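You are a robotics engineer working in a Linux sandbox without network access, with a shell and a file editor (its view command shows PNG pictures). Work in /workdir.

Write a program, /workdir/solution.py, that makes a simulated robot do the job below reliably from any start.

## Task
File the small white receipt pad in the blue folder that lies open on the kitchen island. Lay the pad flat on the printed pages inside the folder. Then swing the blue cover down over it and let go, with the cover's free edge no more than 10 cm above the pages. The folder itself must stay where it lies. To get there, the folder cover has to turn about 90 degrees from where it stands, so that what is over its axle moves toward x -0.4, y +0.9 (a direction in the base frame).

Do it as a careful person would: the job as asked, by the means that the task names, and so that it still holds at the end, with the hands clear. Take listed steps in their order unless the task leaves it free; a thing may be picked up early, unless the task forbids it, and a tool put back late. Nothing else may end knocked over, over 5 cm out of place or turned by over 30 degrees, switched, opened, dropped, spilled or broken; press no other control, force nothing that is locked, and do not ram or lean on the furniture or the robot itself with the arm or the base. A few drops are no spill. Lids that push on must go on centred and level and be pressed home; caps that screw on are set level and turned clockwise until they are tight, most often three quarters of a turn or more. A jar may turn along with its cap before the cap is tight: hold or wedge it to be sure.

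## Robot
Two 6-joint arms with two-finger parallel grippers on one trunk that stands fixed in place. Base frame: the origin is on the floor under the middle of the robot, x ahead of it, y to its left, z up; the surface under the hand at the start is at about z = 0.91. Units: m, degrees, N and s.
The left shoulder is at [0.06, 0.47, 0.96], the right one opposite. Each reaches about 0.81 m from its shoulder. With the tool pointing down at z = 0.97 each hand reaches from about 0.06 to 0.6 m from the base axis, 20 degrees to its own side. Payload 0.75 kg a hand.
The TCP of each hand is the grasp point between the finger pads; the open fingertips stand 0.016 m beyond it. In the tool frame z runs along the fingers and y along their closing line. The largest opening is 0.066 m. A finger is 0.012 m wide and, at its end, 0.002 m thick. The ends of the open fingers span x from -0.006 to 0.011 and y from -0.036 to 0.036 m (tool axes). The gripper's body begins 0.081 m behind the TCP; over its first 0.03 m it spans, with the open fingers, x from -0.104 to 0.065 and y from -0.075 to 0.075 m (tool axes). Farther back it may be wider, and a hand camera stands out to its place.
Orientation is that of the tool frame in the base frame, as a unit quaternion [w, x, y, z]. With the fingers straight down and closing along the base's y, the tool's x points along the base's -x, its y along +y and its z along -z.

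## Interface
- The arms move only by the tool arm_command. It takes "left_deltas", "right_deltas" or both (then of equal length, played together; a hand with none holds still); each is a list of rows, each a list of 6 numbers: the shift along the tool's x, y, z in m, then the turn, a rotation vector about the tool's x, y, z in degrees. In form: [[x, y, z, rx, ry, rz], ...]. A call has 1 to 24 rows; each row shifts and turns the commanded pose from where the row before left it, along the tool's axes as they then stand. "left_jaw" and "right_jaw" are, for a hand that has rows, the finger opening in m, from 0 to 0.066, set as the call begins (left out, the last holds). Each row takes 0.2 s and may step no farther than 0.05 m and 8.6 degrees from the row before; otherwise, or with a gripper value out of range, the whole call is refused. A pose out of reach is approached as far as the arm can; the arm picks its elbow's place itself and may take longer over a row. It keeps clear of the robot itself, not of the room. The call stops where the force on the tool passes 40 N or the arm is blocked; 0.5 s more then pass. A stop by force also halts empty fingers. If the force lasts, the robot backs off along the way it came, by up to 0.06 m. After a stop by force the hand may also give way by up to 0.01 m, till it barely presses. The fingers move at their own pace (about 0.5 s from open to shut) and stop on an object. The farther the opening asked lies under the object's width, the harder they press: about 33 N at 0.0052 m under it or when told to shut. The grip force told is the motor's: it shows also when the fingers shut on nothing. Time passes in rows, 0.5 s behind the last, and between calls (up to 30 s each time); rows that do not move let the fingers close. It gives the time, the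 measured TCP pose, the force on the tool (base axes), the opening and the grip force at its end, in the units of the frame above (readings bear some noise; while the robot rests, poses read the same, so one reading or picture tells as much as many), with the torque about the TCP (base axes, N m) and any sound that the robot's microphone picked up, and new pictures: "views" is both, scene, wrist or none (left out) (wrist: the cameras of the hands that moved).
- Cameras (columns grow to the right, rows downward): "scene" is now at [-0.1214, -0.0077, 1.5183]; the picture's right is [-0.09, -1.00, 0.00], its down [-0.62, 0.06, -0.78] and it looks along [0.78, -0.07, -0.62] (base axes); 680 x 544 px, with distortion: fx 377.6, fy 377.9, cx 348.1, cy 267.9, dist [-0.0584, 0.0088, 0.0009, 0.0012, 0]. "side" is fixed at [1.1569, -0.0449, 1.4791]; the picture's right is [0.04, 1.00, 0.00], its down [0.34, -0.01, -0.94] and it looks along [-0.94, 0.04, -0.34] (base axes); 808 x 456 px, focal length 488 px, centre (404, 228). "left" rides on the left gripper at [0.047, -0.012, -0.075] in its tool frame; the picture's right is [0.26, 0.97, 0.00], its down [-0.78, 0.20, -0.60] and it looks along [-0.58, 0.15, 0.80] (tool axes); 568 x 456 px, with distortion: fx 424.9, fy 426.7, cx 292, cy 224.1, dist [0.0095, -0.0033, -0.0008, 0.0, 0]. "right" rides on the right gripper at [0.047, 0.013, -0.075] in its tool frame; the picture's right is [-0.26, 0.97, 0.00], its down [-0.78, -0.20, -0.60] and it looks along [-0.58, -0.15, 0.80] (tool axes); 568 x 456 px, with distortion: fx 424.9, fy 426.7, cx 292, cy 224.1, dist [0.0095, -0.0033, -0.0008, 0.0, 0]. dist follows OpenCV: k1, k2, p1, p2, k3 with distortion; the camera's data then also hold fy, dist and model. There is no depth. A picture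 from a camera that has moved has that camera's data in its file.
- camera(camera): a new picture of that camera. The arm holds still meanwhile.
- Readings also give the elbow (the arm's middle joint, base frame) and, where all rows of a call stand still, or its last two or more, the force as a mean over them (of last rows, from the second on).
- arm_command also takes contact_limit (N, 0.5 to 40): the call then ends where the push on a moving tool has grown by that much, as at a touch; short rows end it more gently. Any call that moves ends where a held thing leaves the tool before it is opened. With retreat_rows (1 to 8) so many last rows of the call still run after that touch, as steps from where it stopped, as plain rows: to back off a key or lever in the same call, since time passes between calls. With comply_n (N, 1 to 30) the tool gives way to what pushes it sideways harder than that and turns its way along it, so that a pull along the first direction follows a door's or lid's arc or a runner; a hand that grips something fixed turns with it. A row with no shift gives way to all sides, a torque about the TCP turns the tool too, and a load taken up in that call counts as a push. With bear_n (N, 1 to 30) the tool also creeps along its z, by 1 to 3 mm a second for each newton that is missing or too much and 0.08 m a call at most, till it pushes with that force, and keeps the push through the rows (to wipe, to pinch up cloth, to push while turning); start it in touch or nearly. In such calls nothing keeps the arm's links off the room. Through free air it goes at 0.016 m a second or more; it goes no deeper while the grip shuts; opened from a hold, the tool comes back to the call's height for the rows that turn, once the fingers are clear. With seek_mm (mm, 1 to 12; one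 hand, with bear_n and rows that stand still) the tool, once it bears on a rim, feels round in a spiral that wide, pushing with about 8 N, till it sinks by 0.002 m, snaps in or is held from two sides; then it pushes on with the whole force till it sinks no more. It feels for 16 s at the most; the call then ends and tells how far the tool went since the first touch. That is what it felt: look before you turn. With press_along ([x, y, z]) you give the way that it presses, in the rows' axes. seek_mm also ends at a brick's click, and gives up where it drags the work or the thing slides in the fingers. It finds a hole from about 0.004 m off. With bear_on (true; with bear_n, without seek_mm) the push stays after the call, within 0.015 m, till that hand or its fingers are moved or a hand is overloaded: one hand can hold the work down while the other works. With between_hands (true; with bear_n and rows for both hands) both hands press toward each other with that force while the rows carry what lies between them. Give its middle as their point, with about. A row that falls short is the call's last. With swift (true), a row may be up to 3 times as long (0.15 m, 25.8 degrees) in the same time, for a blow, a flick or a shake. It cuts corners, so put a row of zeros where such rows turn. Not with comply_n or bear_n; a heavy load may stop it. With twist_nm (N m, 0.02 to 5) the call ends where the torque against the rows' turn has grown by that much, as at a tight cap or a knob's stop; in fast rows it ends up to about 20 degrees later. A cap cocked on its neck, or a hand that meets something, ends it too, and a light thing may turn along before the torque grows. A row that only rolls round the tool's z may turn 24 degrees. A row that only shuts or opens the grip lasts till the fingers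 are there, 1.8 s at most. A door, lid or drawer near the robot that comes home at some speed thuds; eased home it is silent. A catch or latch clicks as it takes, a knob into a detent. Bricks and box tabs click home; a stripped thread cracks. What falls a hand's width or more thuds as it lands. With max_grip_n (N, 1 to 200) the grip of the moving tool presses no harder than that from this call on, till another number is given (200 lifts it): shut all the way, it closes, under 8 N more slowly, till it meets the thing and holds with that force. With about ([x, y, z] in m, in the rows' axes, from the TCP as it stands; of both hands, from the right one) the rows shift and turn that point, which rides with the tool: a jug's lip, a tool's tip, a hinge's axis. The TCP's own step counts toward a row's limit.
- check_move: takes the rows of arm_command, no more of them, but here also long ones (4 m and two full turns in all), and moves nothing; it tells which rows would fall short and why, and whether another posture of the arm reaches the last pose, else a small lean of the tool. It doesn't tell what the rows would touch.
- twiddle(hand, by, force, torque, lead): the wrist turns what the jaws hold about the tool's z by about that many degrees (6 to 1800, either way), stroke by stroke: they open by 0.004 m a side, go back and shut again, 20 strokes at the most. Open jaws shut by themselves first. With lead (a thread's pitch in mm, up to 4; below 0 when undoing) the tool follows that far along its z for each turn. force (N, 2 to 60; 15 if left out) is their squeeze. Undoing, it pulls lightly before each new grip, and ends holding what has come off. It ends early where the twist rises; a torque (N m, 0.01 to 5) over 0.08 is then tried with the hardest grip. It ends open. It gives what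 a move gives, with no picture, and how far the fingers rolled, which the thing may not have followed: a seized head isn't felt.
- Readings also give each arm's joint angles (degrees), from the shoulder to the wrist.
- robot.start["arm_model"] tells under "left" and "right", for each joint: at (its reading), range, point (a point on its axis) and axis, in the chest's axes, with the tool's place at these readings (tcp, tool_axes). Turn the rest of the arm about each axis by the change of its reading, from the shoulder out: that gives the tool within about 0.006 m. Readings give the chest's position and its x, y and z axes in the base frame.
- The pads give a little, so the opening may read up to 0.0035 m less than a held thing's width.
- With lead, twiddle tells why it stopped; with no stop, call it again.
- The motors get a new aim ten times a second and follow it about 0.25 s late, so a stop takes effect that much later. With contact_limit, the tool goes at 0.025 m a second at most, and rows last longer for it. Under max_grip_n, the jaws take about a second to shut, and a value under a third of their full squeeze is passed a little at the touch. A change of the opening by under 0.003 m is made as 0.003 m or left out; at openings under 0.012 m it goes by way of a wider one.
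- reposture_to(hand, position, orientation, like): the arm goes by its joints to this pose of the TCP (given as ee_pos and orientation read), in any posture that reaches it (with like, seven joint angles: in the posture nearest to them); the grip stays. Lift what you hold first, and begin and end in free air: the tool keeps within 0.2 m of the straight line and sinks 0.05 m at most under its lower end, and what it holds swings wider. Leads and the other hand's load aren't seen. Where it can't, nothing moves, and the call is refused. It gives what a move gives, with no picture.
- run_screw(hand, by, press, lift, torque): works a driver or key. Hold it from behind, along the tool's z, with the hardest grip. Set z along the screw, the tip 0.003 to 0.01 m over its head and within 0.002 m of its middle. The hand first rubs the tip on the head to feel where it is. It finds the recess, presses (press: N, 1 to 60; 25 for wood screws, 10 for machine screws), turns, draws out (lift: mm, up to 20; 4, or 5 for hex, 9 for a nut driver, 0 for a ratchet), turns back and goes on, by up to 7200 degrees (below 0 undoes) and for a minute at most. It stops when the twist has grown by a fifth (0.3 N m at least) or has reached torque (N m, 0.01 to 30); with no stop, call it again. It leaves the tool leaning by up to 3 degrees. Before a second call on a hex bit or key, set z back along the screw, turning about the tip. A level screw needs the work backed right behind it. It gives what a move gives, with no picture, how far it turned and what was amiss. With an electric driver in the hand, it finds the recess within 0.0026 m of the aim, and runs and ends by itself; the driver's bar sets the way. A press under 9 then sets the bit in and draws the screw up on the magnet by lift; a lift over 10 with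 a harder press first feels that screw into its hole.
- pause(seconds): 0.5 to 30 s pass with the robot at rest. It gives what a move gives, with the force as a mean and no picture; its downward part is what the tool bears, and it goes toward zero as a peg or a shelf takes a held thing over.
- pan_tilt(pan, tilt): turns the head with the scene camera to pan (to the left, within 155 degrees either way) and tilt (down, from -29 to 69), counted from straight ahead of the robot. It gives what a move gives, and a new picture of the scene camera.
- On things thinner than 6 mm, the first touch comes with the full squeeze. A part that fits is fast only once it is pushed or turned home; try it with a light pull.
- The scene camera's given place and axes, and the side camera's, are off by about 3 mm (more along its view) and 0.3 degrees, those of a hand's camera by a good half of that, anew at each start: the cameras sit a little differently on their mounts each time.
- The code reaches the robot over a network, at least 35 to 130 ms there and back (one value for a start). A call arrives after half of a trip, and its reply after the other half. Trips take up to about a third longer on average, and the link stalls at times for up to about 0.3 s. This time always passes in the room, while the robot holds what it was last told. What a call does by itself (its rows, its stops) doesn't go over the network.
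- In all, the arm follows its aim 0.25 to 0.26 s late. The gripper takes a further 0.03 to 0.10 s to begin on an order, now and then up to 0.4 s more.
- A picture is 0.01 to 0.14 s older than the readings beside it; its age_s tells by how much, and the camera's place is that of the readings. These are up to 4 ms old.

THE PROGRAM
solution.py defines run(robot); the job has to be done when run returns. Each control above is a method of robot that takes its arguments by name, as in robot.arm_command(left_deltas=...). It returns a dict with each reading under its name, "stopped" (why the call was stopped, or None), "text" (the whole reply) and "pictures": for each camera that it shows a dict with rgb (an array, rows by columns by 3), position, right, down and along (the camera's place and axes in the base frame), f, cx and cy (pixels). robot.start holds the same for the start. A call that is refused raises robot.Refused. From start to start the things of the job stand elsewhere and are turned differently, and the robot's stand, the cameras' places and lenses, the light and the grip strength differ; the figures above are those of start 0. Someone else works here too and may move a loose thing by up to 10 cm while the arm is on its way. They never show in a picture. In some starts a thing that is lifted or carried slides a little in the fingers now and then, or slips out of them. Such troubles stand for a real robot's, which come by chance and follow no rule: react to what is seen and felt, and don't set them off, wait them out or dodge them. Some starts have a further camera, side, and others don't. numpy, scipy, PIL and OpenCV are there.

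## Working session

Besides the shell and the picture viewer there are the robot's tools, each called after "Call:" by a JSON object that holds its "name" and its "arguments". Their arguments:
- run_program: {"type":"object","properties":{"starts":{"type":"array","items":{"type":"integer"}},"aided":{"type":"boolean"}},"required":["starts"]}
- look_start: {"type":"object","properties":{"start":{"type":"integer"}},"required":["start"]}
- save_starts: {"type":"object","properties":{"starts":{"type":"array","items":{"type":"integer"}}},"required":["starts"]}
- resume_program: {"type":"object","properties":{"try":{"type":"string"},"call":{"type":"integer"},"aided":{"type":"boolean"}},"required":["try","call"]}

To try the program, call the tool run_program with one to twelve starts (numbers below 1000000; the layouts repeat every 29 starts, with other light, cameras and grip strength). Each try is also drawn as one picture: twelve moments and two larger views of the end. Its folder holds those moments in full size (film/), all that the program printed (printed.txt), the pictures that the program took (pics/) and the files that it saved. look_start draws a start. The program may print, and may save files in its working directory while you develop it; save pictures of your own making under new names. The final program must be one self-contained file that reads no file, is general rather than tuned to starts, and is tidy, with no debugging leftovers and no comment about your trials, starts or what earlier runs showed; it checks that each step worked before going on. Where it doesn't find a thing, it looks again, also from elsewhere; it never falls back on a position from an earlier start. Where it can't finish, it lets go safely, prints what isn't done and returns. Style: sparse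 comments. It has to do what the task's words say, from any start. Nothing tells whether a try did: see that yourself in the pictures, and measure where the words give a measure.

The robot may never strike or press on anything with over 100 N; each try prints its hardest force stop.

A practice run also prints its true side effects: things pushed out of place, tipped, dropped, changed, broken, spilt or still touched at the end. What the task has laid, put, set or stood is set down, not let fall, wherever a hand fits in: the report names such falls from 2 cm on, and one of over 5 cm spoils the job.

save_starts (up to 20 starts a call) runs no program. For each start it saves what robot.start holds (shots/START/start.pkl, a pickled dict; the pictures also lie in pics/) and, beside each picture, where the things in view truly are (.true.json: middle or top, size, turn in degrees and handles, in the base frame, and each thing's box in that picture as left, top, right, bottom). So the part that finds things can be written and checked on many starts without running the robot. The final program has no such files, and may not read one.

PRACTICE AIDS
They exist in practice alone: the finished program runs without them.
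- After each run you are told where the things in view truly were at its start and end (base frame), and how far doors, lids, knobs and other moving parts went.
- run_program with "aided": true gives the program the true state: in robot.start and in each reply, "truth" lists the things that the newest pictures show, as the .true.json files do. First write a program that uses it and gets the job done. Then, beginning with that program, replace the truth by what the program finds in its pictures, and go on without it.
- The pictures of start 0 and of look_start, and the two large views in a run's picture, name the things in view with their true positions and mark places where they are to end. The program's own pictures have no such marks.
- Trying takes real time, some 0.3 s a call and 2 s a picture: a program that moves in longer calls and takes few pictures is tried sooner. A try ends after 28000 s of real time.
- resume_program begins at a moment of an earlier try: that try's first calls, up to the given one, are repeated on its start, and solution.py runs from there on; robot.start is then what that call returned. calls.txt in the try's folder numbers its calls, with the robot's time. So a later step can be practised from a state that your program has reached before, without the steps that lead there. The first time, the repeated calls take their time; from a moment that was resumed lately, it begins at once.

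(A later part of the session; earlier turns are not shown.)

Call:
{"name": "run_program", "arguments": {"starts": [5802,5803,5804,5806,5808,5810,5811,5814,5817,5819,5820,5822]}}

```text
start 5802: the program ran to its end; ended at 192 s after 101 calls; force stops 0; side effects: none; picture: runs/044_start5802/film.png
truly, at the start (base frame, m): receipt pad middle [0.471, -0.215, 0.914], turned 69.0 degrees; blue folder middle [0.44, 0.082, 0.923], turned -78.0 degrees; folder cover middle [0.402, 0.262, 1.092], turned to 100.0 degrees (shut 0.0, open 170.0); chestnut middle [0.668, -0.423, 0.924], turned -90.0 degrees; blood orange half middle [0.67, 0.577, 0.939], turned -90.0 degrees; hickory nut middle [0.667, -0.378, 0.924], turned -90.0 degrees
truly, at the end (base frame, m): receipt pad middle [0.455, 0.092, 0.94], turned 100.0 degrees; blue folder middle [0.44, 0.082, 0.923], turned -78.0 degrees; folder cover middle [0.44, 0.084, 0.96], turned to 7.9 degrees (shut 0.0, open 170.0); chestnut middle [0.668, -0.423, 0.924], turned -90.0 degrees; blood orange half middle [0.67, 0.577, 0.939], turned -90.0 degrees; hickory nut middle [0.667, -0.378, 0.924], turned -90.0 degrees
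truly, parts that move: folder cover turns from 0 (shut) to 170 (open) degrees: 100 at the start, 7.9 to 100 on the way, 7.9 at the end; island tool top drawer slides from 0 (shut) to 368 (open) mm: 0 at the start, 0 to 0 on the way, 0 at the end; island pill drawer slides from 0 (shut) to 368 (open) mm: 0 at the start, 0 to 0 on the way, 0 at the end; Sunday lid turns from 0 (shut) to 125 (open) degrees: -0 at the start, -0 to -0 on the way, -0 at the end; Saturday lid turns from 0 (shut) to 125 (open) degrees: -0 at the start, -0 to -0 on the way, -0 at the end; Friday lid turns from 0 (shut) to 125 (open) degrees: -0 at the start, -0 to -0 on the way, -0 at the end; Thursday lid turns from 0 (shut) to 125 (open) degrees: -0 at the start, -0 to -0 on the way, -0 at the end; Wednesday lid turns from 0 (shut) to 125 (open) degrees: -0 at the start, -0 to -0 on the way, -0 at the end
Done: the pad is filed, and the free edge of the cover is 4 cm above the pages.

start 5803: the program ran to its end; ended at 189 s after 98 calls; force stops 0; side effects: none; picture: runs/044_start5803/film.png
truly, at the start (base frame, m): receipt pad middle [0.363, -0.34, 0.914], turned 10.0 degrees; blue folder middle [0.429, 0.03, 0.923], turned -90.0 degrees; folder cover middle [0.428, 0.214, 1.092], turned to 100.0 degrees (shut 0.0, open 170.0); blood orange half middle [0.62, 0.527, 0.939], turned -90.0 degrees; chestnut middle [0.618, -0.473, 0.924], turned -90.0 degrees; hickory nut middle [0.617, -0.428, 0.924], turned -90.0 degrees; orange half middle [0.62, 0.613, 0.941], turned -90.0 degrees; nut dish middle [0.64, -0.45, 0.922], turned -90.0 degrees; walnut middle [0.663, -0.472, 0.929], turned -90.0 degrees; black walnut middle [0.662, -0.427, 0.931], turned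 -90.0 degrees; dish cloth middle [0.653, 0.348, 0.913], its own corners [[0.564, 0.441, 0.913], [0.559, 0.264, 0.913], [0.736, 0.257, 0.913], [0.742, 0.434, 0.913]], 100% lying open; maple board middle [0.665, 0.57, 0.917], turned -90.0 degrees
truly, at the end (base frame, m): receipt pad middle [0.444, 0.045, 0.94], turned 47.0 degrees; blue folder middle [0.429, 0.03, 0.923], turned -90.0 degrees; folder cover middle [0.429, 0.032, 0.962], turned to 8.6 degrees (shut 0.0, open 170.0); blood orange half middle [0.62, 0.527, 0.939], turned -90.0 degrees; chestnut middle [0.618, -0.473, 0.924], turned -90.0 degrees; hickory nut middle [0.617, -0.428, 0.924], turned -90.0 degrees; orange half middle [0.62, 0.613, 0.941], turned -90.0 degrees; nut dish middle [0.64, -0.45, 0.922], turned -90.0 degrees; walnut middle [0.663, -0.472, 0.929], turned -90.0 degrees; black walnut middle [0.662, -0.427, 0.931], turned -90.0 degrees; dish cloth middle [0.653, 0.348, 0.913], its own corners [[0.564, 0.441, 0.913], [0.559, 0.264, 0.913], [0.736, 0.257, 0.913], [0.742, 0.434, 0.913]], 100% lying open; maple board middle [0.665, 0.57, 0.917], turned -90.0 degrees
truly, parts that move: folder cover turns from 0 (shut) to 170 (open) degrees: 100 at the start, 8.6 to 100 on the way, 8.6 at the end; island tool top drawer slides from 0 (shut) to 368 (open) mm: 0 at the start, 0 to 0 on the way, 0 at the end; island pill drawer slides from 0 (shut) to 368 (open) mm: 0 at the start, 0 to 0 on the way, 0 at the end; Sunday lid turns from 0 (shut) to 125 (open) degrees: -0 at the start, -0 to -0 on the way, -0 at the end; Saturday lid turns from 0 (shut) to 125 (open) degrees: -0 at the start, -0 to -0 on the way, -0 at the end; Friday lid turns from 0 (shut) to 125 (open) degrees: -0 at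 the start, -0 to -0 on the way, -0 at the end; Thursday lid turns from 0 (shut) to 125 (open) degrees: -0 at the start, -0 to -0 on the way, -0 at the end; Wednesday lid turns from 0 (shut) to 125 (open) degrees: -0 at the start, -0 to -0 on the way, -0 at the end
Done: the pad is filed, and the free edge of the cover is 5 cm above the pages.

start 5804: the program ran to its end; ended at 184 s after 99 calls; force stops 0; side effects: none; picture: runs/044_start5804/film.png
truly, at the start (base frame, m): receipt pad middle [0.47, -0.214, 0.914], turned -86.0 degrees; blue folder middle [0.484, 0.101, 0.923], turned -69.0 degrees; folder cover middle [0.418, 0.272, 1.092], turned to 100.0 degrees (shut 0.0, open 170.0)
truly, at the end (base frame, m): receipt pad middle [0.505, 0.111, 0.94], turned -57.0 degrees; blue folder middle [0.484, 0.101, 0.923], turned -69.0 degrees; folder cover middle [0.484, 0.102, 0.954], turned to 5.7 degrees (shut 0.0, open 170.0)
truly, parts that move: folder cover turns from 0 (shut) to 170 (open) degrees: 100 at the start, 5.7 to 100 on the way, 5.7 at the end; island tool top drawer slides from 0 (shut) to 368 (open) mm: 0 at the start, 0 to 0 on the way, 0 at the end; island pill drawer slides from 0 (shut) to 368 (open) mm: 0 at the start, 0 to 0 on the way, 0 at the end; Sunday lid turns from 0 (shut) to 125 (open) degrees: -0 at the start, -0 to -0 on the way, -0 at the end; Saturday lid turns from 0 (shut) to 125 (open) degrees: -0 at the start, -0 to -0 on the way, -0 at the end; Friday lid turns from 0 (shut) to 125 (open) degrees: -0 at the start, -0 to -0 on the way, -0 at the end; Thursday lid turns from 0 (shut) to 125 (open) degrees: -0 at the start, -0 to -0 on the way, -0 at the end; Wednesday lid turns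 from 0 (shut) to 125 (open) degrees: -0 at the start, -0 to -0 on the way, -0 at the end
Done: the pad is filed, and the free edge of the cover is 3 cm above the pages.

start 5806: the program ran to its end; ended at 196 s after 103 calls; force stops 0; side effects: none; picture: runs/044_start5806/film.png
truly, at the start (base frame, m): receipt pad middle [0.515, -0.242, 0.914], turned -76.0 degrees; blue folder middle [0.49, 0.05, 0.923], turned -103.0 degrees; folder cover middle [0.532, 0.229, 1.092], turned to 100.0 degrees (shut 0.0, open 170.0)
truly, at the end (base frame, m): receipt pad middle [0.506, 0.06, 0.94], turned -60.0 degrees; blue folder middle [0.49, 0.05, 0.923], turned -103.0 degrees; folder cover middle [0.49, 0.051, 0.958], turned to 7.2 degrees (shut 0.0, open 170.0)
truly, parts that move: folder cover turns from 0 (shut) to 170 (open) degrees: 100 at the start, 7.2 to 100 on the way, 7.2 at the end; island tool top drawer slides from 0 (shut) to 368 (open) mm: 0 at the start, 0 to 0 on the way, 0 at the end; island pill drawer slides from 0 (shut) to 368 (open) mm: 0 at the start, 0 to 0 on the way, 0 at the end; Sunday lid turns from 0 (shut) to 125 (open) degrees: -0 at the start, -0 to -0 on the way, -0 at the end; Saturday lid turns from 0 (shut) to 125 (open) degrees: -0 at the start, -0 to -0 on the way, -0 at the end; Friday lid turns from 0 (shut) to 125 (open) degrees: -0 at the start, -0 to -0 on the way, -0 at the end; Thursday lid turns from 0 (shut) to 125 (open) degrees: -0 at the start, -0 to -0 on the way, -0 at the end; Wednesday lid turns from 0 (shut) to 125 (open) degrees: -0 at the start, -0 to -0 on the way, -0 at the end
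Done: the pad is filed, and the free edge of the cover is 4 cm above the pages.

start 5808: the program ran to its end; ended at 214 s after 113 calls; force stops 0; side effects: none; picture: runs/044_start5808/film.png
truly, at the start (base frame, m): receipt pad middle [0.51, -0.344, 0.914], turned 142.0 degrees; blue folder middle [0.468, 0.088, 0.923], turned -85.0 degrees; folder cover middle [0.453, 0.271, 1.092], turned to 100.0 degrees (shut 0.0, open 170.0)
truly, at the end (base frame, m): receipt pad middle [0.487, 0.098, 0.94], turned -162.0 degrees; blue folder middle [0.468, 0.088, 0.923], turned -85.0 degrees; folder cover middle [0.468, 0.089, 0.956], turned to 6.3 degrees (shut 0.0, open 170.0)
truly, parts that move: folder cover turns from 0 (shut) to 170 (open) degrees: 100 at the start, 6.3 to 100 on the way, 6.3 at the end; island tool top drawer slides from 0 (shut) to 368 (open) mm: 0 at the start, 0 to 0 on the way, 0 at the end; island pill drawer slides from 0 (shut) to 368 (open) mm: 0 at the start, 0 to 0 on the way, 0 at the end; Sunday lid turns from 0 (shut) to 125 (open) degrees: -0 at the start, -0 to -0 on the way, -0 at the end; island tool second drawer slides from 0 (shut) to 368 (open) mm: 0 at the start, 0 to 0 on the way, 0 at the end; Saturday lid turns from 0 (shut) to 125 (open) degrees: -0 at the start, -0 to -0 on the way, -0 at the end; Friday lid turns from 0 (shut) to 125 (open) degrees: -0 at the start, -0 to -0 on the way, -0 at the end; Thursday lid turns from 0 (shut) to 125 (open) degrees: -0 at the start, -0 to -0 on the way, -0 at the end
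Done: the pad is filed, and the free edge of the cover is 2 cm above the pages.

start 5810: the program ran to its end; ended at 262 s after 134 calls; force stops 0; side effects: none; picture: runs/044_start5810/film.png
truly, at the start (base frame, m): receipt pad middle [0.39, -0.267, 0.914], turned 76.0 degrees; blue folder middle [0.412, 0.076, 0.923], turned 80.0 degrees; folder cover middle [0.38, -0.105, 1.092], turned to 100.0 degrees (shut 0.0, open 170.0); chestnut middle [0.618, -0.374, 0.924], turned -90.0 degrees; hickory nut middle [0.617, -0.329, 0.924], turned -90.0 degrees; Monday lid middle [0.611, 0.307, 0.934], turned to -0.0 degrees (shut 0.0, open 125.0); island preserves drawer middle [0.468, 0.442, 0.771], slid to 0.0 (shut 0.0, open 0.368); island tool top drawer middle [0.468, -0.528, 0.771], slid to 0.0 (shut 0.0, open 0.368); Tuesday lid middle [0.611, 0.281, 0.934], turned to -0.0 degrees (shut 0.0, open 125.0); nut dish middle [0.64, -0.351, 0.922], turned -90.0 degrees; dish cloth middle [0.653, 0.548, 0.913], its own corners [[0.564, 0.641, 0.913], [0.559, 0.464, 0.913], [0.736, 0.457, 0.913], [0.742, 0.634, 0.913]], 100% lying open; walnut middle [0.663, -0.373, 0.929], turned -90.0 degrees; Wednesday lid middle [0.611, 0.255, 0.934], turned to -0.0 degrees (shut 0.0, open 125.0); black walnut middle [0.662, -0.328, 0.931], turned -90.0 degrees
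truly, at the end (base frame, m): receipt pad middle [0.419, 0.083, 0.94], turned 94.0 degrees; blue folder middle [0.412, 0.076, 0.923], turned 80.0 degrees; folder cover middle [0.412, 0.075, 0.957], turned to 6.7 degrees (shut 0.0, open 170.0); chestnut middle [0.618, -0.374, 0.924], turned -90.0 degrees; hickory nut middle [0.617, -0.329, 0.924], turned -90.0 degrees; Monday lid middle [0.611, 0.307, 0.934], turned to -0.0 degrees (shut 0.0, open 125.0); island preserves drawer middle [0.468, 0.442, 0.771], slid to 0.0 (shut 0.0, open 0.368); island tool top drawer middle [0.468, -0.528, 0.771], slid to 0.0 (shut 0.0, open 0.368); Tuesday lid middle [0.611, 0.281, 0.934], turned to -0.0 degrees (shut 0.0, open 125.0); nut dish middle [0.64, -0.351, 0.922], turned -90.0 degrees; dish cloth middle [0.653, 0.548, 0.913], its own corners [[0.564, 0.641, 0.913], [0.559, 0.464, 0.913], [0.736, 0.457, 0.913], [0.742, 0.634, 0.913]], 100% lying open; walnut middle [0.663, -0.373, 0.929], turned -90.0 degrees; Wednesday lid middle [0.611, 0.255, 0.934], turned to -0.0 degrees (shut 0.0, open 125.0); black walnut middle [0.662, -0.328, 0.931], turned -90.0 degrees
truly, parts that move: folder cover turns from 0 (shut) to 170 (open) degrees: 100 at the start, 6.7 to 100 on the way, 6.7 at the end; Monday lid turns from 0 (shut) to 125 (open) degrees: -0 at the start, -0 to -0 on the way, -0 at the end; island preserves drawer slides from 0 (shut) to 368 (open) mm: 0 at the start, 0 to 0 on the way, 0 at the end; island tool top drawer slides from 0 (shut) to 368 (open) mm: 0 at the start, 0 to 0 on the way, 0 at the end; Tuesday lid turns from 0 (shut) to 125 (open) degrees: -0 at the start, -0 to -0 on the way, -0 at the end; Wednesday lid turns from 0 (shut) to 125 (open)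 degrees: -0 at the start, -0 to -0 on the way, -0 at the end; island pill drawer slides from 0 (shut) to 368 (open) mm: 0 at the start, 0 to 0 on the way, 0 at the end; island tool second drawer slides from 0 (shut) to 368 (open) mm: 0 at the start, 0 to 0 on the way, 0 at the end
Done: the pad is filed, and the free edge of the cover is 3 cm above the pages.

start 5811: the program ran to its end; ended at 193 s after 102 calls; force stops 0; side effects: none; picture: runs/044_start5811/film.png
truly, at the start (base frame, m): receipt pad middle [0.586, -0.263, 0.914], turned -98.0 degrees; blue folder middle [0.521, 0.005, 0.923], turned -92.0 degrees; folder cover middle [0.526, 0.189, 1.092], turned to 100.0 degrees (shut 0.0, open 170.0)
truly, at the end (base frame, m): receipt pad middle [0.534, 0.01, 0.94], turned -85.0 degrees; blue folder middle [0.521, 0.005, 0.923], turned -91.0 degrees; folder cover middle [0.521, 0.006, 0.957], turned to 6.8 degrees (shut 0.0, open 170.0)
truly, parts that move: folder cover turns from 0 (shut) to 170 (open) degrees: 100 at the start, 6.8 to 100 on the way, 6.8 at the end; island pill drawer slides from 0 (shut) to 368 (open) mm: 0 at the start, 0 to 0 on the way, 0 at the end; Sunday lid turns from 0 (shut) to 125 (open) degrees: -0 at the start, -0 to -0 on the way, -0 at the end; Saturday lid turns from 0 (shut) to 125 (open) degrees: -0 at the start, -0 to -0 on the way, -0 at the end; Friday lid turns from 0 (shut) to 125 (open) degrees: -0 at the start, -0 to -0 on the way, -0 at the end; Thursday lid turns from 0 (shut) to 125 (open) degrees: -0 at the start, -0 to -0 on the way, -0 at the end; Wednesday lid turns from 0 (shut) to 125 (open) degrees: -0 at the start, -0 to -0 on the way, -0 at the end; Tuesday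 lid turns from 0 (shut) to 125 (open) degrees: -0 at the start, -0 to -0 on the way, -0 at the end
Done: the pad is filed, and the free edge of the cover is 4 cm above the pages.

start 5814: the program ran to its end; ended at 192 s after 101 calls; force stops 0; side effects: none; picture: runs/044_start5814/film.png
truly, at the start (base frame, m): receipt pad middle [0.387, -0.265, 0.914], turned 2.0 degrees; blue folder middle [0.383, 0.183, 0.923], turned 105.0 degrees; folder cover middle [0.43, 0.005, 1.092], turned to 100.0 degrees (shut 0.0, open 170.0); chestnut middle [0.618, -0.375, 0.924], turned -90.0 degrees; Monday lid middle [0.611, 0.306, 0.934], turned to -0.0 degrees (shut 0.0, open 125.0); hickory nut middle [0.617, -0.33, 0.924], turned -90.0 degrees; island preserves drawer middle [0.468, 0.442, 0.771], slid to 0.0 (shut 0.0, open 0.368); island tool top drawer middle [0.468, -0.528, 0.771], slid to 0.0 (shut 0.0, open 0.368); Tuesday lid middle [0.611, 0.28, 0.934], turned to -0.0 degrees (shut 0.0, open 125.0); nut dish middle [0.64, -0.352, 0.922], turned -90.0 degrees; dish cloth middle [0.653, 0.548, 0.913], its own corners [[0.564, 0.641, 0.913], [0.559, 0.464, 0.913], [0.736, 0.457, 0.913], [0.742, 0.634, 0.913]], 100% lying open; walnut middle [0.663, -0.374, 0.929], turned -90.0 degrees; Wednesday lid middle [0.611, 0.254, 0.934], turned to -0.0 degrees (shut 0.0, open 125.0); black walnut middle [0.662, -0.329, 0.931], turned -90.0 degrees
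truly, at the end (base frame, m): receipt pad middle [0.399, 0.201, 0.94], turned 52.0 degrees; blue folder middle [0.383, 0.183, 0.923], turned 105.0 degrees; folder cover middle [0.383, 0.182, 0.953], turned to 5.3 degrees (shut 0.0, open 170.0); chestnut middle [0.618, -0.375, 0.924], turned -90.0 degrees; hickory nut middle [0.617, -0.33, 0.924], turned -90.0 degrees; Monday lid middle [0.611, 0.306, 0.934], turned to -0.0 degrees (shut 0.0, open 125.0); island preserves drawer middle [0.468, 0.442, 0.771], slid to 0.0 (shut 0.0, open 0.368); island tool top drawer middle [0.468, -0.528, 0.771], slid to 0.0 (shut 0.0, open 0.368); Tuesday lid middle [0.611, 0.28, 0.934], turned to -0.0 degrees (shut 0.0, open 125.0); nut dish middle [0.64, -0.352, 0.922], turned -90.0 degrees; dish cloth middle [0.653, 0.548, 0.913], its own corners [[0.564, 0.641, 0.913], [0.559, 0.464, 0.913], [0.736, 0.457, 0.913], [0.742, 0.634, 0.913]], 100% lying open; walnut middle [0.663, -0.374, 0.929], turned -90.0 degrees; Wednesday lid middle [0.611, 0.254, 0.934], turned to -0.0 degrees (shut 0.0, open 125.0); black walnut middle [0.662, -0.329, 0.931], turned -90.0 degrees
truly, parts that move: folder cover turns from 0 (shut) to 170 (open) degrees: 100 at the start, 5.3 to 100 on the way, 5.3 at the end; Monday lid turns from 0 (shut) to 125 (open) degrees: -0 at the start, -0 to -0 on the way, -0 at the end; island preserves drawer slides from 0 (shut) to 368 (open) mm: 0 at the start, 0 to 0 on the way, 0 at the end; island tool top drawer slides from 0 (shut) to 368 (open) mm: 0 at the start, 0 to 0 on the way, 0 at the end; Tuesday lid turns from 0 (shut) to 125 (open) degrees: -0 at the start, -0 to -0 on the way, -0 at the end; Wednesday lid turns from 0 (shut) to 125 (open) degrees: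 -0 at the start, -0 to -0 on the way, -0 at the end; island pill drawer slides from 0 (shut) to 368 (open) mm: 0 at the start, 0 to 0 on the way, 0 at the end; island tool second drawer slides from 0 (shut) to 368 (open) mm: 0 at the start, 0 to 0 on the way, 0 at the end
Done: the pad is filed, and the free edge of the cover is 3 cm above the pages.

start 5817: the program ran to its end; ended at 190 s after 98 calls; force stops 0; side effects: none; picture: runs/044_start5817/film.png
truly, at the start (base frame, m): receipt pad middle [0.465, -0.363, 0.914], turned 91.0 degrees; blue folder middle [0.42, 0.036, 0.923], turned -91.0 degrees; folder cover middle [0.424, 0.22, 1.092], turned to 100.0 degrees (shut 0.0, open 170.0); blood orange half middle [0.67, 0.527, 0.939], turned -90.0 degrees; chestnut middle [0.668, -0.473, 0.924], turned -90.0 degrees; hickory nut middle [0.667, -0.428, 0.924], turned -90.0 degrees
truly, at the end (base frame, m): receipt pad middle [0.436, 0.049, 0.94], turned 128.0 degrees; blue folder middle [0.42, 0.036, 0.923], turned -91.0 degrees; folder cover middle [0.42, 0.038, 0.961], turned to 8.2 degrees (shut 0.0, open 170.0); blood orange half middle [0.67, 0.527, 0.939], turned -90.0 degrees; chestnut middle [0.668, -0.473, 0.924], turned -90.0 degrees; hickory nut middle [0.667, -0.428, 0.924], turned -90.0 degrees
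truly, parts that move: folder cover turns from 0 (shut) to 170 (open) degrees: 100 at the start, 8.2 to 100 on the way, 8.2 at the end; island tool top drawer slides from 0 (shut) to 368 (open) mm: 0 at the start, 0 to 0 on the way, 0 at the end; island pill drawer slides from 0 (shut) to 368 (open) mm: 0 at the start, 0 to 0 on the way, 0 at the end; Sunday lid turns from 0 (shut) to 125 (open) degrees: -0 at the start, -0 to -0 on the way, -0 at the end; Saturday lid turns from 0 (shut) to 125 (open) degrees: -0 at the start, -0 to -0 on the way, -0 at the end; Friday lid turns from 0 (shut) to 125 (open) degrees: -0 at the start, -0 to -0 on the way, -0 at the end; Thursday lid turns from 0 (shut) to 125 (open) degrees: -0 at the start, -0 to -0 on the way, -0 at the end; Wednesday lid turns from 0 (shut) to 125 (open) degrees: -0 at the start, -0 to -0 on the way, -0 at the end
Done: the pad is filed, and the free edge of the cover is 5 cm above the pages.

start 5819: the program ran to its end; ended at 205 s after 105 calls; force stops 0; side effects: none; picture: runs/044_start5819/film.png
truly, at the start (base frame, m): receipt pad middle [0.513, -0.261, 0.914], turned -86.0 degrees; blue folder middle [0.462, 0.165, 0.923], turned -89.0 degrees; folder cover middle [0.458, 0.349, 1.092], turned to 100.0 degrees (shut 0.0, open 170.0); chestnut middle [0.668, -0.423, 0.924], turned -90.0 degrees; hickory nut middle [0.667, -0.378, 0.924], turned -90.0 degrees; blood orange half middle [0.67, 0.577, 0.939], turned -90.0 degrees
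truly, at the end (base frame, m): receipt pad middle [0.464, 0.161, 0.94], turned -48.0 degrees; blue folder middle [0.462, 0.165, 0.923], turned -89.0 degrees; folder cover middle [0.462, 0.168, 0.968], turned to 11.0 degrees (shut 0.0, open 170.0); chestnut middle [0.668, -0.423, 0.924], turned -90.0 degrees; blood orange half middle [0.67, 0.577, 0.939], turned -90.0 degrees; hickory nut middle [0.667, -0.378, 0.924], turned -90.0 degrees
truly, parts that move: folder cover turns from 0 (shut) to 170 (open) degrees: 100 at the start, 11 to 100 on the way, 11 at the end; island tool top drawer slides from 0 (shut) to 368 (open) mm: 0 at the start, 0 to 0 on the way, 0 at the end; island pill drawer slides from 0 (shut) to 368 (open) mm: 0 at the start, 0 to 0 on the way, 0 at the end; Sunday lid turns from 0 (shut) to 125 (open) degrees: -0 at the start, -0 to -0 on the way, -0 at the end; Saturday lid turns from 0 (shut) to 125 (open) degrees: -0 at the start, -0 to -0 on the way, -0 at the end; nutcracker lever turns from 0 (shut) to 80 (open) degrees: -0 at the start, -0 to -0 on the way, -0 at the end; Friday lid turns from 0 (shut) to 125 (open) degrees: -0 at the start, -0 to -0 on the way, -0 at the end; Thursday lid turns from 0 (shut) to 125 (open) degrees: -0 at the start, -0 to -0 on the way, -0 at the end
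Done: the pad is filed, and the free edge of the cover is 6 cm above the pages.

start 5820: the program ran to its end; ended at 225 s after 120 calls; force stops 0; side effects: none; picture: runs/044_start5820/film.png
truly, at the start (base frame, m): receipt pad middle [0.422, -0.31, 0.914], turned 115.0 degrees; blue folder middle [0.399, 0.135, 0.923], turned -94.0 degrees; folder cover middle [0.412, 0.318, 1.092], turned to 100.0 degrees (shut 0.0, open 170.0); chestnut middle [0.568, -0.423, 0.924], turned -90.0 degrees; blood orange half middle [0.57, 0.577, 0.939], turned -90.0 degrees; hickory nut middle [0.567, -0.378, 0.924], turned -90.0 degrees; nut dish middle [0.59, -0.4, 0.922], turned -90.0 degrees; walnut middle [0.613, -0.422, 0.929], turned -90.0 degrees; dish cloth middle [0.603, 0.398, 0.913], its own corners [[0.514, 0.491, 0.913], [0.509, 0.314, 0.913], [0.686, 0.307, 0.913], [0.692, 0.484, 0.913]], 100% lying open; black walnut middle [0.612, -0.377, 0.931], turned -90.0 degrees; orange half middle [0.57, 0.663, 0.941], turned -90.0 degrees; Monday lid middle [0.561, 0.258, 0.934], turned to -0.0 degrees (shut 0.0, open 125.0); Tuesday lid middle [0.561, 0.232, 0.934], turned to -0.0 degrees (shut 0.0, open 125.0); maple board middle [0.615, 0.62, 0.917], turned -90.0 degrees; Wednesday lid middle [0.561, 0.206, 0.934], turned to -0.0 degrees (shut 0.0, open 125.0); tangelo half middle [0.658, 0.577, 0.944], turned -90.0 degrees
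truly, at the end (base frame, m): receipt pad middle [0.413, 0.147, 0.94], turned 140.0 degrees; blue folder middle [0.399, 0.135, 0.923], turned -94.0 degrees; folder cover middle [0.399, 0.138, 0.966], turned to 10.1 degrees (shut 0.0, open 170.0); chestnut middle [0.568, -0.423, 0.924], turned -90.0 degrees; hickory nut middle [0.567, -0.378, 0.924], turned -90.0 degrees; blood orange half middle [0.57, 0.577, 0.939], turned -90.0 degrees; nut dish middle [0.59, -0.4, 0.922], turned -90.0 degrees; walnut middle [0.613, -0.422, 0.929], turned -90.0 degrees; black walnut middle [0.612, -0.377, 0.931], turned -90.0 degrees; dish cloth middle [0.603, 0.398, 0.913], its own corners [[0.514, 0.491, 0.913], [0.509, 0.314, 0.913], [0.686, 0.307, 0.913], [0.692, 0.484, 0.913]], 100% lying open; orange half middle [0.57, 0.663, 0.941], turned -90.0 degrees; Monday lid middle [0.561, 0.258, 0.934], turned to -0.0 degrees (shut 0.0, open 125.0); Tuesday lid middle [0.561, 0.232, 0.934], turned to -0.0 degrees (shut 0.0, open 125.0); maple board middle [0.615, 0.62, 0.917], turned -90.0 degrees; Wednesday lid middle [0.561, 0.206, 0.934], turned to -0.0 degrees (shut 0.0, open 125.0); tangelo half middle [0.658, 0.577, 0.944], turned -90.0 degrees
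truly, parts that move: folder cover turns from 0 (shut) to 170 (open) degrees: 100 at the start, 10.1 to 100 on the way, 10.1 at the end; Monday lid turns from 0 (shut) to 125 (open) degrees: -0 at the start, -0 to -0 on the way, -0 at the end; Tuesday lid turns from 0 (shut) to 125 (open) degrees: -0 at the start, -0 to -0 on the way, -0 at the end; Wednesday lid turns from 0 (shut) to 125 (open) degrees: -0 at the start, -0 to -0 on the way, -0 at the end; island tool top drawer slides from 0 (shut) to 368 (open) mm: 0 at the start, 0 to 0 on the way, 0 at the end; island pill drawer slides from 0 (shut) to 368 (open) mm: 0 at the start, 0 to 0 on the way, 0 at the end; island preserves drawer slides from 0 (shut) to 368 (open) mm: 0 at the start, 0 to 0 on the way, 0 at the end; Thursday lid turns from 0 (shut) to 125 (open) degrees: -0 at the start, -0 to -0 on the way, -0 at the end
Done: the pad is filed, and the free edge of the cover is 6 cm above the pages.

start 5822: the program ran to its end; ended at 203 s after 105 calls; force stops 0; side effects: none; picture: runs/044_start5822/film.png
truly, at the start (base frame, m): receipt pad middle [0.565, -0.253, 0.914], turned -119.0 degrees; blue folder middle [0.52, 0.077, 0.923], turned -99.0 degrees; folder cover middle [0.547, 0.259, 1.092], turned to 100.0 degrees (shut 0.0, open 170.0)
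truly, at the end (base frame, m): receipt pad middle [0.529, 0.076, 0.94], turned -96.0 degrees; blue folder middle [0.52, 0.077, 0.923], turned -99.0 degrees; folder cover middle [0.52, 0.078, 0.954], turned to 5.8 degrees (shut 0.0, open 170.0)
truly, parts that move: folder cover turns from 0 (shut) to 170 (open) degrees: 100 at the start, 5.8 to 100 on the way, 5.8 at the end; island tool top drawer slides from 0 (shut) to 368 (open) mm: 0 at the start, 0 to 0 on the way, 0 at the end; island pill drawer slides from 0 (shut) to 368 (open) mm: 0 at the start, 0 to 0 on the way, 0 at the end; Sunday lid turns from 0 (shut) to 125 (open) degrees: -0 at the start, -0 to -0 on the way, -0 at the end; Saturday lid turns from 0 (shut) to 125 (open) degrees: -0 at the start, -0 to -0 on the way, -0 at the end; Friday lid turns from 0 (shut) to 125 (open) degrees: -0 at the start, -0 to -0 on the way, -0 at the end; Thursday lid turns from 0 (shut) to 125 (open) degrees: -0 at the start, -0 to -0 on the way, -0 at the end; Wednesday lid turns from 0 (shut) to 125 (open) degrees: -0 at the start, -0 to -0 on the way, -0 at the end
Done: the pad is filed, and the free edge of the cover is 4 cm above the pages.
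```

Call:
{"name": "run_program", "arguments": {"starts": [5824,5825,5826,5827,5828]}}

```text
start 5824: the program ran to its end; ended at 240 s after 121 calls; force stops 0; side effects: none; picture: runs/045_start5824/film.png
truly, at the start (base frame, m): receipt pad middle [0.525, -0.236, 0.914], turned -25.0 degrees; blue folder middle [0.515, 0.071, 0.923], turned 1.0 degrees; folder cover middle [0.331, 0.068, 1.092], turned to 100.0 degrees (shut 0.0, open 170.0)
truly, at the end (base frame, m): receipt pad middle [0.533, 0.086, 0.94], turned 39.0 degrees; blue folder middle [0.515, 0.071, 0.923], turned 1.0 degrees; folder cover middle [0.514, 0.071, 0.951], turned to 4.7 degrees (shut 0.0, open 170.0)
truly, parts that move: folder cover turns from 0 (shut) to 170 (open) degrees: 100 at the start, 4.7 to 100 on the way, 4.7 at the end; island tool top drawer slides from 0 (shut) to 368 (open) mm: 0 at the start, 0 to 0 on the way, 0 at the end; island pill drawer slides from 0 (shut) to 368 (open) mm: 0 at the start, 0 to 0 on the way, 0 at the end; Sunday lid turns from 0 (shut) to 125 (open) degrees: -0 at the start, -0 to -0 on the way, -0 at the end; Saturday lid turns from 0 (shut) to 125 (open) degrees: -0 at the start, -0 to -0 on the way, -0 at the end; island preserves drawer slides from 0 (shut) to 368 (open) mm: 0 at the start, 0 to 0 on the way, 0 at the end; Wednesday lid turns from 0 (shut) to 125 (open) degrees: -0 at the start, -0 to -0 on the way, -0 at the end; pill crusher lever turns from 0 (shut) to 75 (open) degrees: -0 at the start, -0 to -0 on the way, -0 at the end
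Done: the pad is filed, and the free edge of the cover is 3 cm above the pages.

start 5825: the program ran to its end; ended at 198 s after 101 calls; force stops 0; side effects: none; picture: runs/045_start5825/film.png
truly, at the start (base frame, m): receipt pad middle [0.534, -0.222, 0.914], turned 74.0 degrees; blue folder middle [0.448, 0.043, 0.923], turned -105.0 degrees; folder cover middle [0.496, 0.22, 1.092], turned to 100.0 degrees (shut 0.0, open 170.0); blood orange half middle [0.67, 0.527, 0.939], turned -90.0 degrees; hickory nut middle [0.667, -0.428, 0.924], turned -90.0 degrees; chestnut middle [0.668, -0.473, 0.924], turned -90.0 degrees
truly, at the end (base frame, m): receipt pad middle [0.466, 0.051, 0.94], turned 96.0 degrees; blue folder middle [0.448, 0.043, 0.923], turned -105.0 degrees; folder cover middle [0.448, 0.044, 0.957], turned to 6.8 degrees (shut 0.0, open 170.0); blood orange half middle [0.67, 0.527, 0.939], turned -90.0 degrees; chestnut middle [0.668, -0.473, 0.924], turned -90.0 degrees; hickory nut middle [0.667, -0.428, 0.924], turned -90.0 degrees
truly, parts that move: folder cover turns from 0 (shut) to 170 (open) degrees: 100 at the start, 6.8 to 100 on the way, 6.8 at the end; island tool top drawer slides from 0 (shut) to 368 (open) mm: 0 at the start, 0 to 0 on the way, 0 at the end; island pill drawer slides from 0 (shut) to 368 (open) mm: 0 at the start, 0 to 0 on the way, 0 at the end; Sunday lid turns from 0 (shut) to 125 (open) degrees: -0 at the start, -0 to -0 on the way, -0 at the end; Saturday lid turns from 0 (shut) to 125 (open) degrees: -0 at the start, -0 to -0 on the way, -0 at the end; Friday lid turns from 0 (shut) to 125 (open) degrees: -0 at the start, -0 to -0 on the way, -0 at the end; Thursday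 lid turns from 0 (shut) to 125 (open) degrees: -0 at the start, -0 to -0 on the way, -0 at the end; Wednesday lid turns from 0 (shut) to 125 (open) degrees: -0 at the start, -0 to -0 on the way, -0 at the end
Done: the pad is filed, and the free edge of the cover is 3 cm above the pages.

start 5826: the program ran to its end; ended at 218 s after 112 calls; force stops 0; side effects: none; picture: runs/045_start5826/film.png
truly, at the start (base frame, m): receipt pad middle [0.41, -0.235, 0.914], turned -83.0 degrees; blue folder middle [0.396, 0.088, 0.923], turned -1.0 degrees; folder cover middle [0.212, 0.091, 1.092], turned to 100.0 degrees (shut 0.0, open 170.0); chestnut middle [0.618, -0.423, 0.924], turned -90.0 degrees; hickory nut middle [0.617, -0.378, 0.924], turned -90.0 degrees; blood orange half middle [0.62, 0.577, 0.939], turned -90.0 degrees; nut dish middle [0.64, -0.4, 0.922], turned -90.0 degrees; walnut middle [0.663, -0.422, 0.929], turned -90.0 degrees; orange half middle [0.62, 0.663, 0.941], turned -90.0 degrees; dish cloth middle [0.653, 0.398, 0.913], its own corners [[0.564, 0.491, 0.913], [0.559, 0.314, 0.913], [0.736, 0.307, 0.913], [0.742, 0.484, 0.913]], 100% lying open; black walnut middle [0.662, -0.377, 0.931], turned -90.0 degrees; Monday lid middle [0.611, 0.258, 0.934], turned to -0.0 degrees (shut 0.0, open 125.0)
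truly, at the end (base frame, m): receipt pad middle [0.395, 0.106, 0.94], turned 14.0 degrees; blue folder middle [0.396, 0.088, 0.923], turned -1.0 degrees; folder cover middle [0.395, 0.088, 0.96], turned to 7.7 degrees (shut 0.0, open 170.0); chestnut middle [0.618, -0.423, 0.924], turned -90.0 degrees; blood orange half middle [0.62, 0.577, 0.939], turned -90.0 degrees; hickory nut middle [0.617, -0.378, 0.924], turned -90.0 degrees; nut dish middle [0.64, -0.4, 0.922], turned -90.0 degrees; walnut middle [0.663, -0.422, 0.929], turned -90.0 degrees; orange half middle [0.62, 0.663, 0.941], turned -90.0 degrees; dish cloth middle [0.653, 0.398, 0.913], its own corners [[0.564, 0.491, 0.913], [0.559, 0.314, 0.913], [0.736, 0.307, 0.913], [0.742, 0.484, 0.913]], 100% lying open; Monday lid middle [0.611, 0.258, 0.934], turned to -0.0 degrees (shut 0.0, open 125.0); black walnut middle [0.662, -0.377, 0.931], turned -90.0 degrees; Tuesday lid middle [0.611, 0.232, 0.934], turned to -0.0 degrees (shut 0.0, open 125.0)
truly, parts that move: folder cover turns from 0 (shut) to 170 (open) degrees: 100 at the start, 7.7 to 100 on the way, 7.7 at the end; Monday lid turns from 0 (shut) to 125 (open) degrees: -0 at the start, -0 to -0 on the way, -0 at the end; island tool top drawer slides from 0 (shut) to 368 (open) mm: 0 at the start, 0 to 0 on the way, 0 at the end; island pill drawer slides from 0 (shut) to 368 (open) mm: 0 at the start, 0 to 0 on the way, 0 at the end; Sunday lid turns from 0 (shut) to 125 (open) degrees: -0 at the start, -0 to -0 on the way, -0 at the end; Saturday lid turns from 0 (shut) to 125 (open) degrees: -0 at the start, -0 to -0 on the way, -0 at the end; Friday lid turns from 0 (shut) to 125 (open) degrees: -0 at the start, -0 to -0 on the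 way, -0 at the end; Thursday lid turns from 0 (shut) to 125 (open) degrees: -0 at the start, -0 to -0 on the way, -0 at the end
Done: the pad is filed, and the free edge of the cover is 4 cm above the pages.

start 5827: the program ran to its end; ended at 189 s after 100 calls; force stops 0; side effects: none; picture: runs/045_start5827/film.png
truly, at the start (base frame, m): receipt pad middle [0.472, -0.313, 0.914], turned 96.0 degrees; blue folder middle [0.429, 0.027, 0.923], turned 74.0 degrees; folder cover middle [0.379, -0.15, 1.092], turned to 100.0 degrees (shut 0.0, open 170.0); chestnut middle [0.668, -0.423, 0.924], turned -90.0 degrees; hickory nut middle [0.667, -0.378, 0.924], turned -90.0 degrees; blood orange half middle [0.67, 0.577, 0.939], turned -90.0 degrees
truly, at the end (base frame, m): receipt pad middle [0.452, 0.026, 0.94], turned 100.0 degrees; blue folder middle [0.429, 0.027, 0.923], turned 74.0 degrees; folder cover middle [0.429, 0.025, 0.96], turned to 8.0 degrees (shut 0.0, open 170.0); chestnut middle [0.668, -0.423, 0.924], turned -90.0 degrees; blood orange half middle [0.67, 0.577, 0.939], turned -90.0 degrees; hickory nut middle [0.667, -0.378, 0.924], turned -90.0 degrees
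truly, parts that move: folder cover turns from 0 (shut) to 170 (open) degrees: 100 at the start, 8 to 100 on the way, 8 at the end; island tool top drawer slides from 0 (shut) to 368 (open) mm: 0 at the start, 0 to 0 on the way, 0 at the end; island pill drawer slides from 0 (shut) to 368 (open) mm: 0 at the start, 0 to 0 on the way, 0 at the end; Sunday lid turns from 0 (shut) to 125 (open) degrees: -0 at the start, -0 to -0 on the way, -0 at the end; Saturday lid turns from 0 (shut) to 125 (open) degrees: -0 at the start, -0 to -0 on the way, -0 at the end; Friday lid turns from 0 (shut) to 125 (open) degrees: -0 at the start, -0 to -0 on the way, -0 at the end; Thursday lid turns from 0 (shut) to 125 (open) degrees: -0 at the start, -0 to -0 on the way, -0 at the end; Wednesday lid turns from 0 (shut) to 125 (open) degrees: -0 at the start, -0 to -0 on the way, -0 at the end
Done: the pad is filed, and the free edge of the cover is 4 cm above the pages.

start 5828: the program ran to its end; ended at 207 s after 110 calls; force stops 0; side effects: none; picture: runs/045_start5828/film.png
truly, at the start (base frame, m): receipt pad middle [0.406, -0.289, 0.914], turned -97.0 degrees; blue folder middle [0.422, -0.013, 0.923], turned 91.0 degrees; folder cover middle [0.425, -0.197, 1.092], turned to 100.0 degrees (shut 0.0, open 170.0); chestnut middle [0.668, -0.473, 0.924], turned -90.0 degrees; blood orange half middle [0.67, 0.527, 0.939], turned -90.0 degrees; hickory nut middle [0.667, -0.428, 0.924], turned -90.0 degrees
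truly, at the end (base frame, m): receipt pad middle [0.438, -0.006, 0.94], turned -70.0 degrees; blue folder middle [0.422, -0.013, 0.923], turned 91.0 degrees; folder cover middle [0.422, -0.014, 0.956], turned to 6.5 degrees (shut 0.0, open 170.0); blood orange half middle [0.67, 0.527, 0.939], turned -90.0 degrees; chestnut middle [0.668, -0.473, 0.924], turned -90.0 degrees; hickory nut middle [0.667, -0.428, 0.924], turned -90.0 degrees
truly, parts that move: folder cover turns from 0 (shut) to 170 (open) degrees: 100 at the start, 6.5 to 100 on the way, 6.5 at the end; island tool top drawer slides from 0 (shut) to 368 (open) mm: 0 at the start, 0 to 0 on the way, 0 at the end; island pill drawer slides from 0 (shut) to 368 (open) mm: 0 at the start, 0 to 0 on the way, 0 at the end; Sunday lid turns from 0 (shut) to 125 (open) degrees: -0 at the start, -0 to -0 on the way, -0 at the end; Saturday lid turns from 0 (shut) to 125 (open) degrees: -0 at the start, -0 to -0 on the way, -0 at the end; Friday lid turns from 0 (shut) to 125 (open) degrees: -0 at the start, -0 to -0 on the way, -0 at the end; Thursday lid turns from 0 (shut) to 125 (open) degrees: -0 at the start, -0 to -0 on the way, -0 at the end; Wednesday lid turns from 0 (shut) to 125 (open) degrees: -0 at the start, -0 to -0 on the way, -0 at the end
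Done: the pad is filed, and the free edge of the cover is 3 cm above the pages.
```

```bash
cd /workdir && md5sum solution.py && ls runs/043_start2907 && sed -n 1,8p runs/043_start2907/calls.txt | cut -c1-260; echo ...; grep -il -E "thud|click|crack|stopp|slip|left the tool|refus" runs/04[345]_*/calls.txt runs/04[345]_*/printed.txt; echo "--- jaw orders per try"; for d in runs/04[345]_*; do echo "$(basename $d): $(grep -o -E "(left|right)_jaw[^,}]*" $d/calls.txt | sed -E 's/left_jaw[^0-9]*/L/; s/right_jaw[^0-9]*/R/' | cut -d' ' -f1 | tr '\n' ' ')"; done
```

```text
9656a88cb06fd386431a4ee0f9bf8323  solution.py
calls.txt
film
film.png
pics
printed.txt
solution.py
1 4.8 s pause
2 4.9 s camera
3 9.3 s arm_command
4 10.4 s pause
5 10.5 s camera
6 14.7 s arm_command
7 18.3 s arm_command
8 19.4 s pause
...
--- jaw orders per try
043_start2900: 
043_start2901: 
043_start2905: 
043_start2907: 
043_start2909: 
043_start2912: 
043_start2913: 
043_start2915: 
043_start2916: 
043_start2918: 
043_start2921: 
043_start2923: 
044_start5802: 
044_start5803: 
044_start5804: 
044_start5806: 
044_start5808: 
044_start5810: 
044_start5811: 
044_start5814: 
044_start5817: 
044_start5819: 
044_start5820: 
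044_start5822: 
045_start5824: 
045_start5825: 
045_start5826: 
045_start5827: 
045_start5828: 
```

View /workdir/runs/043_start2907/film.png

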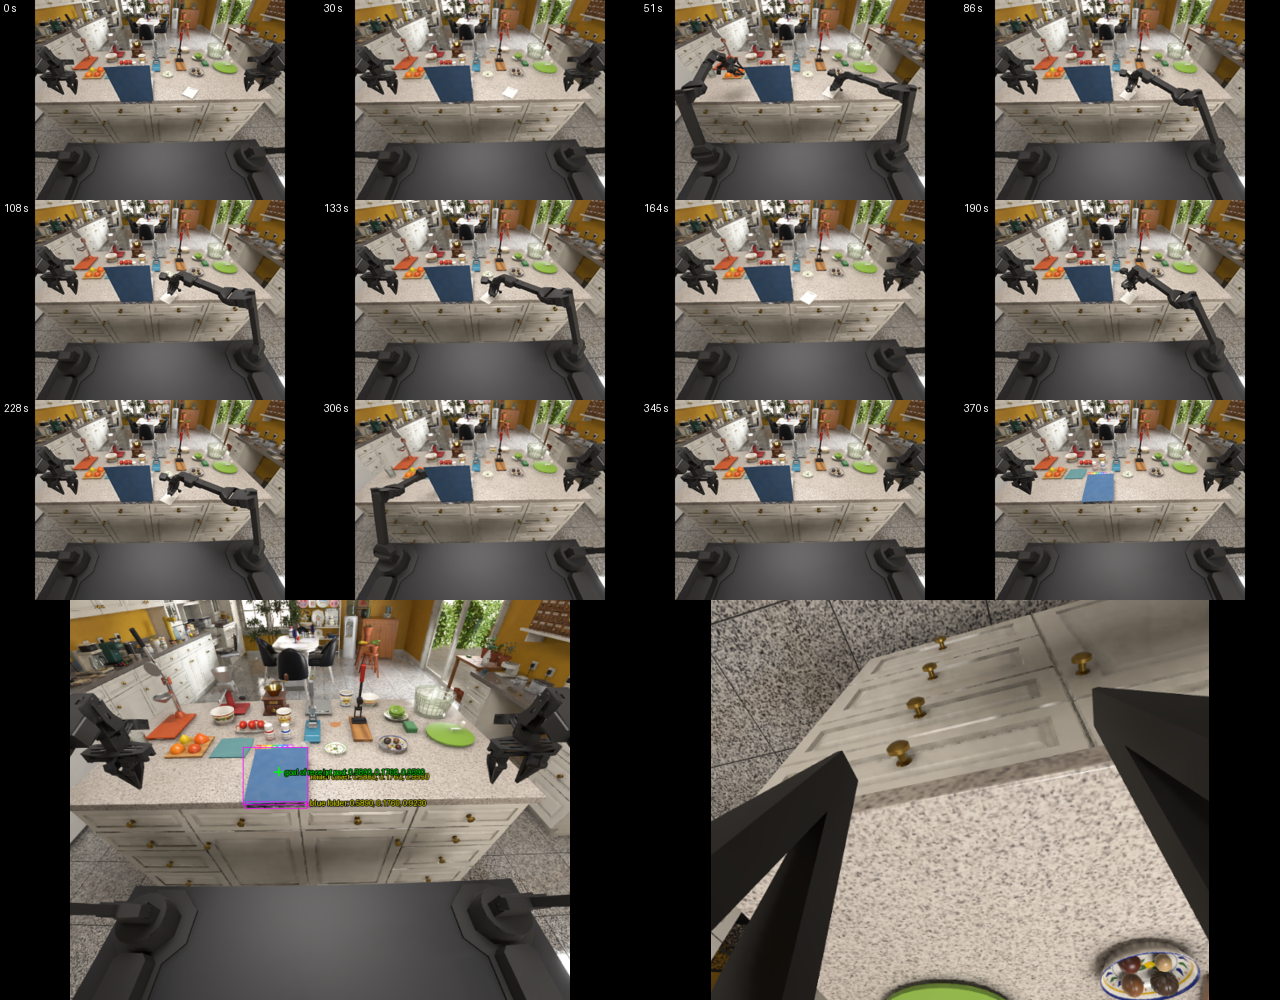

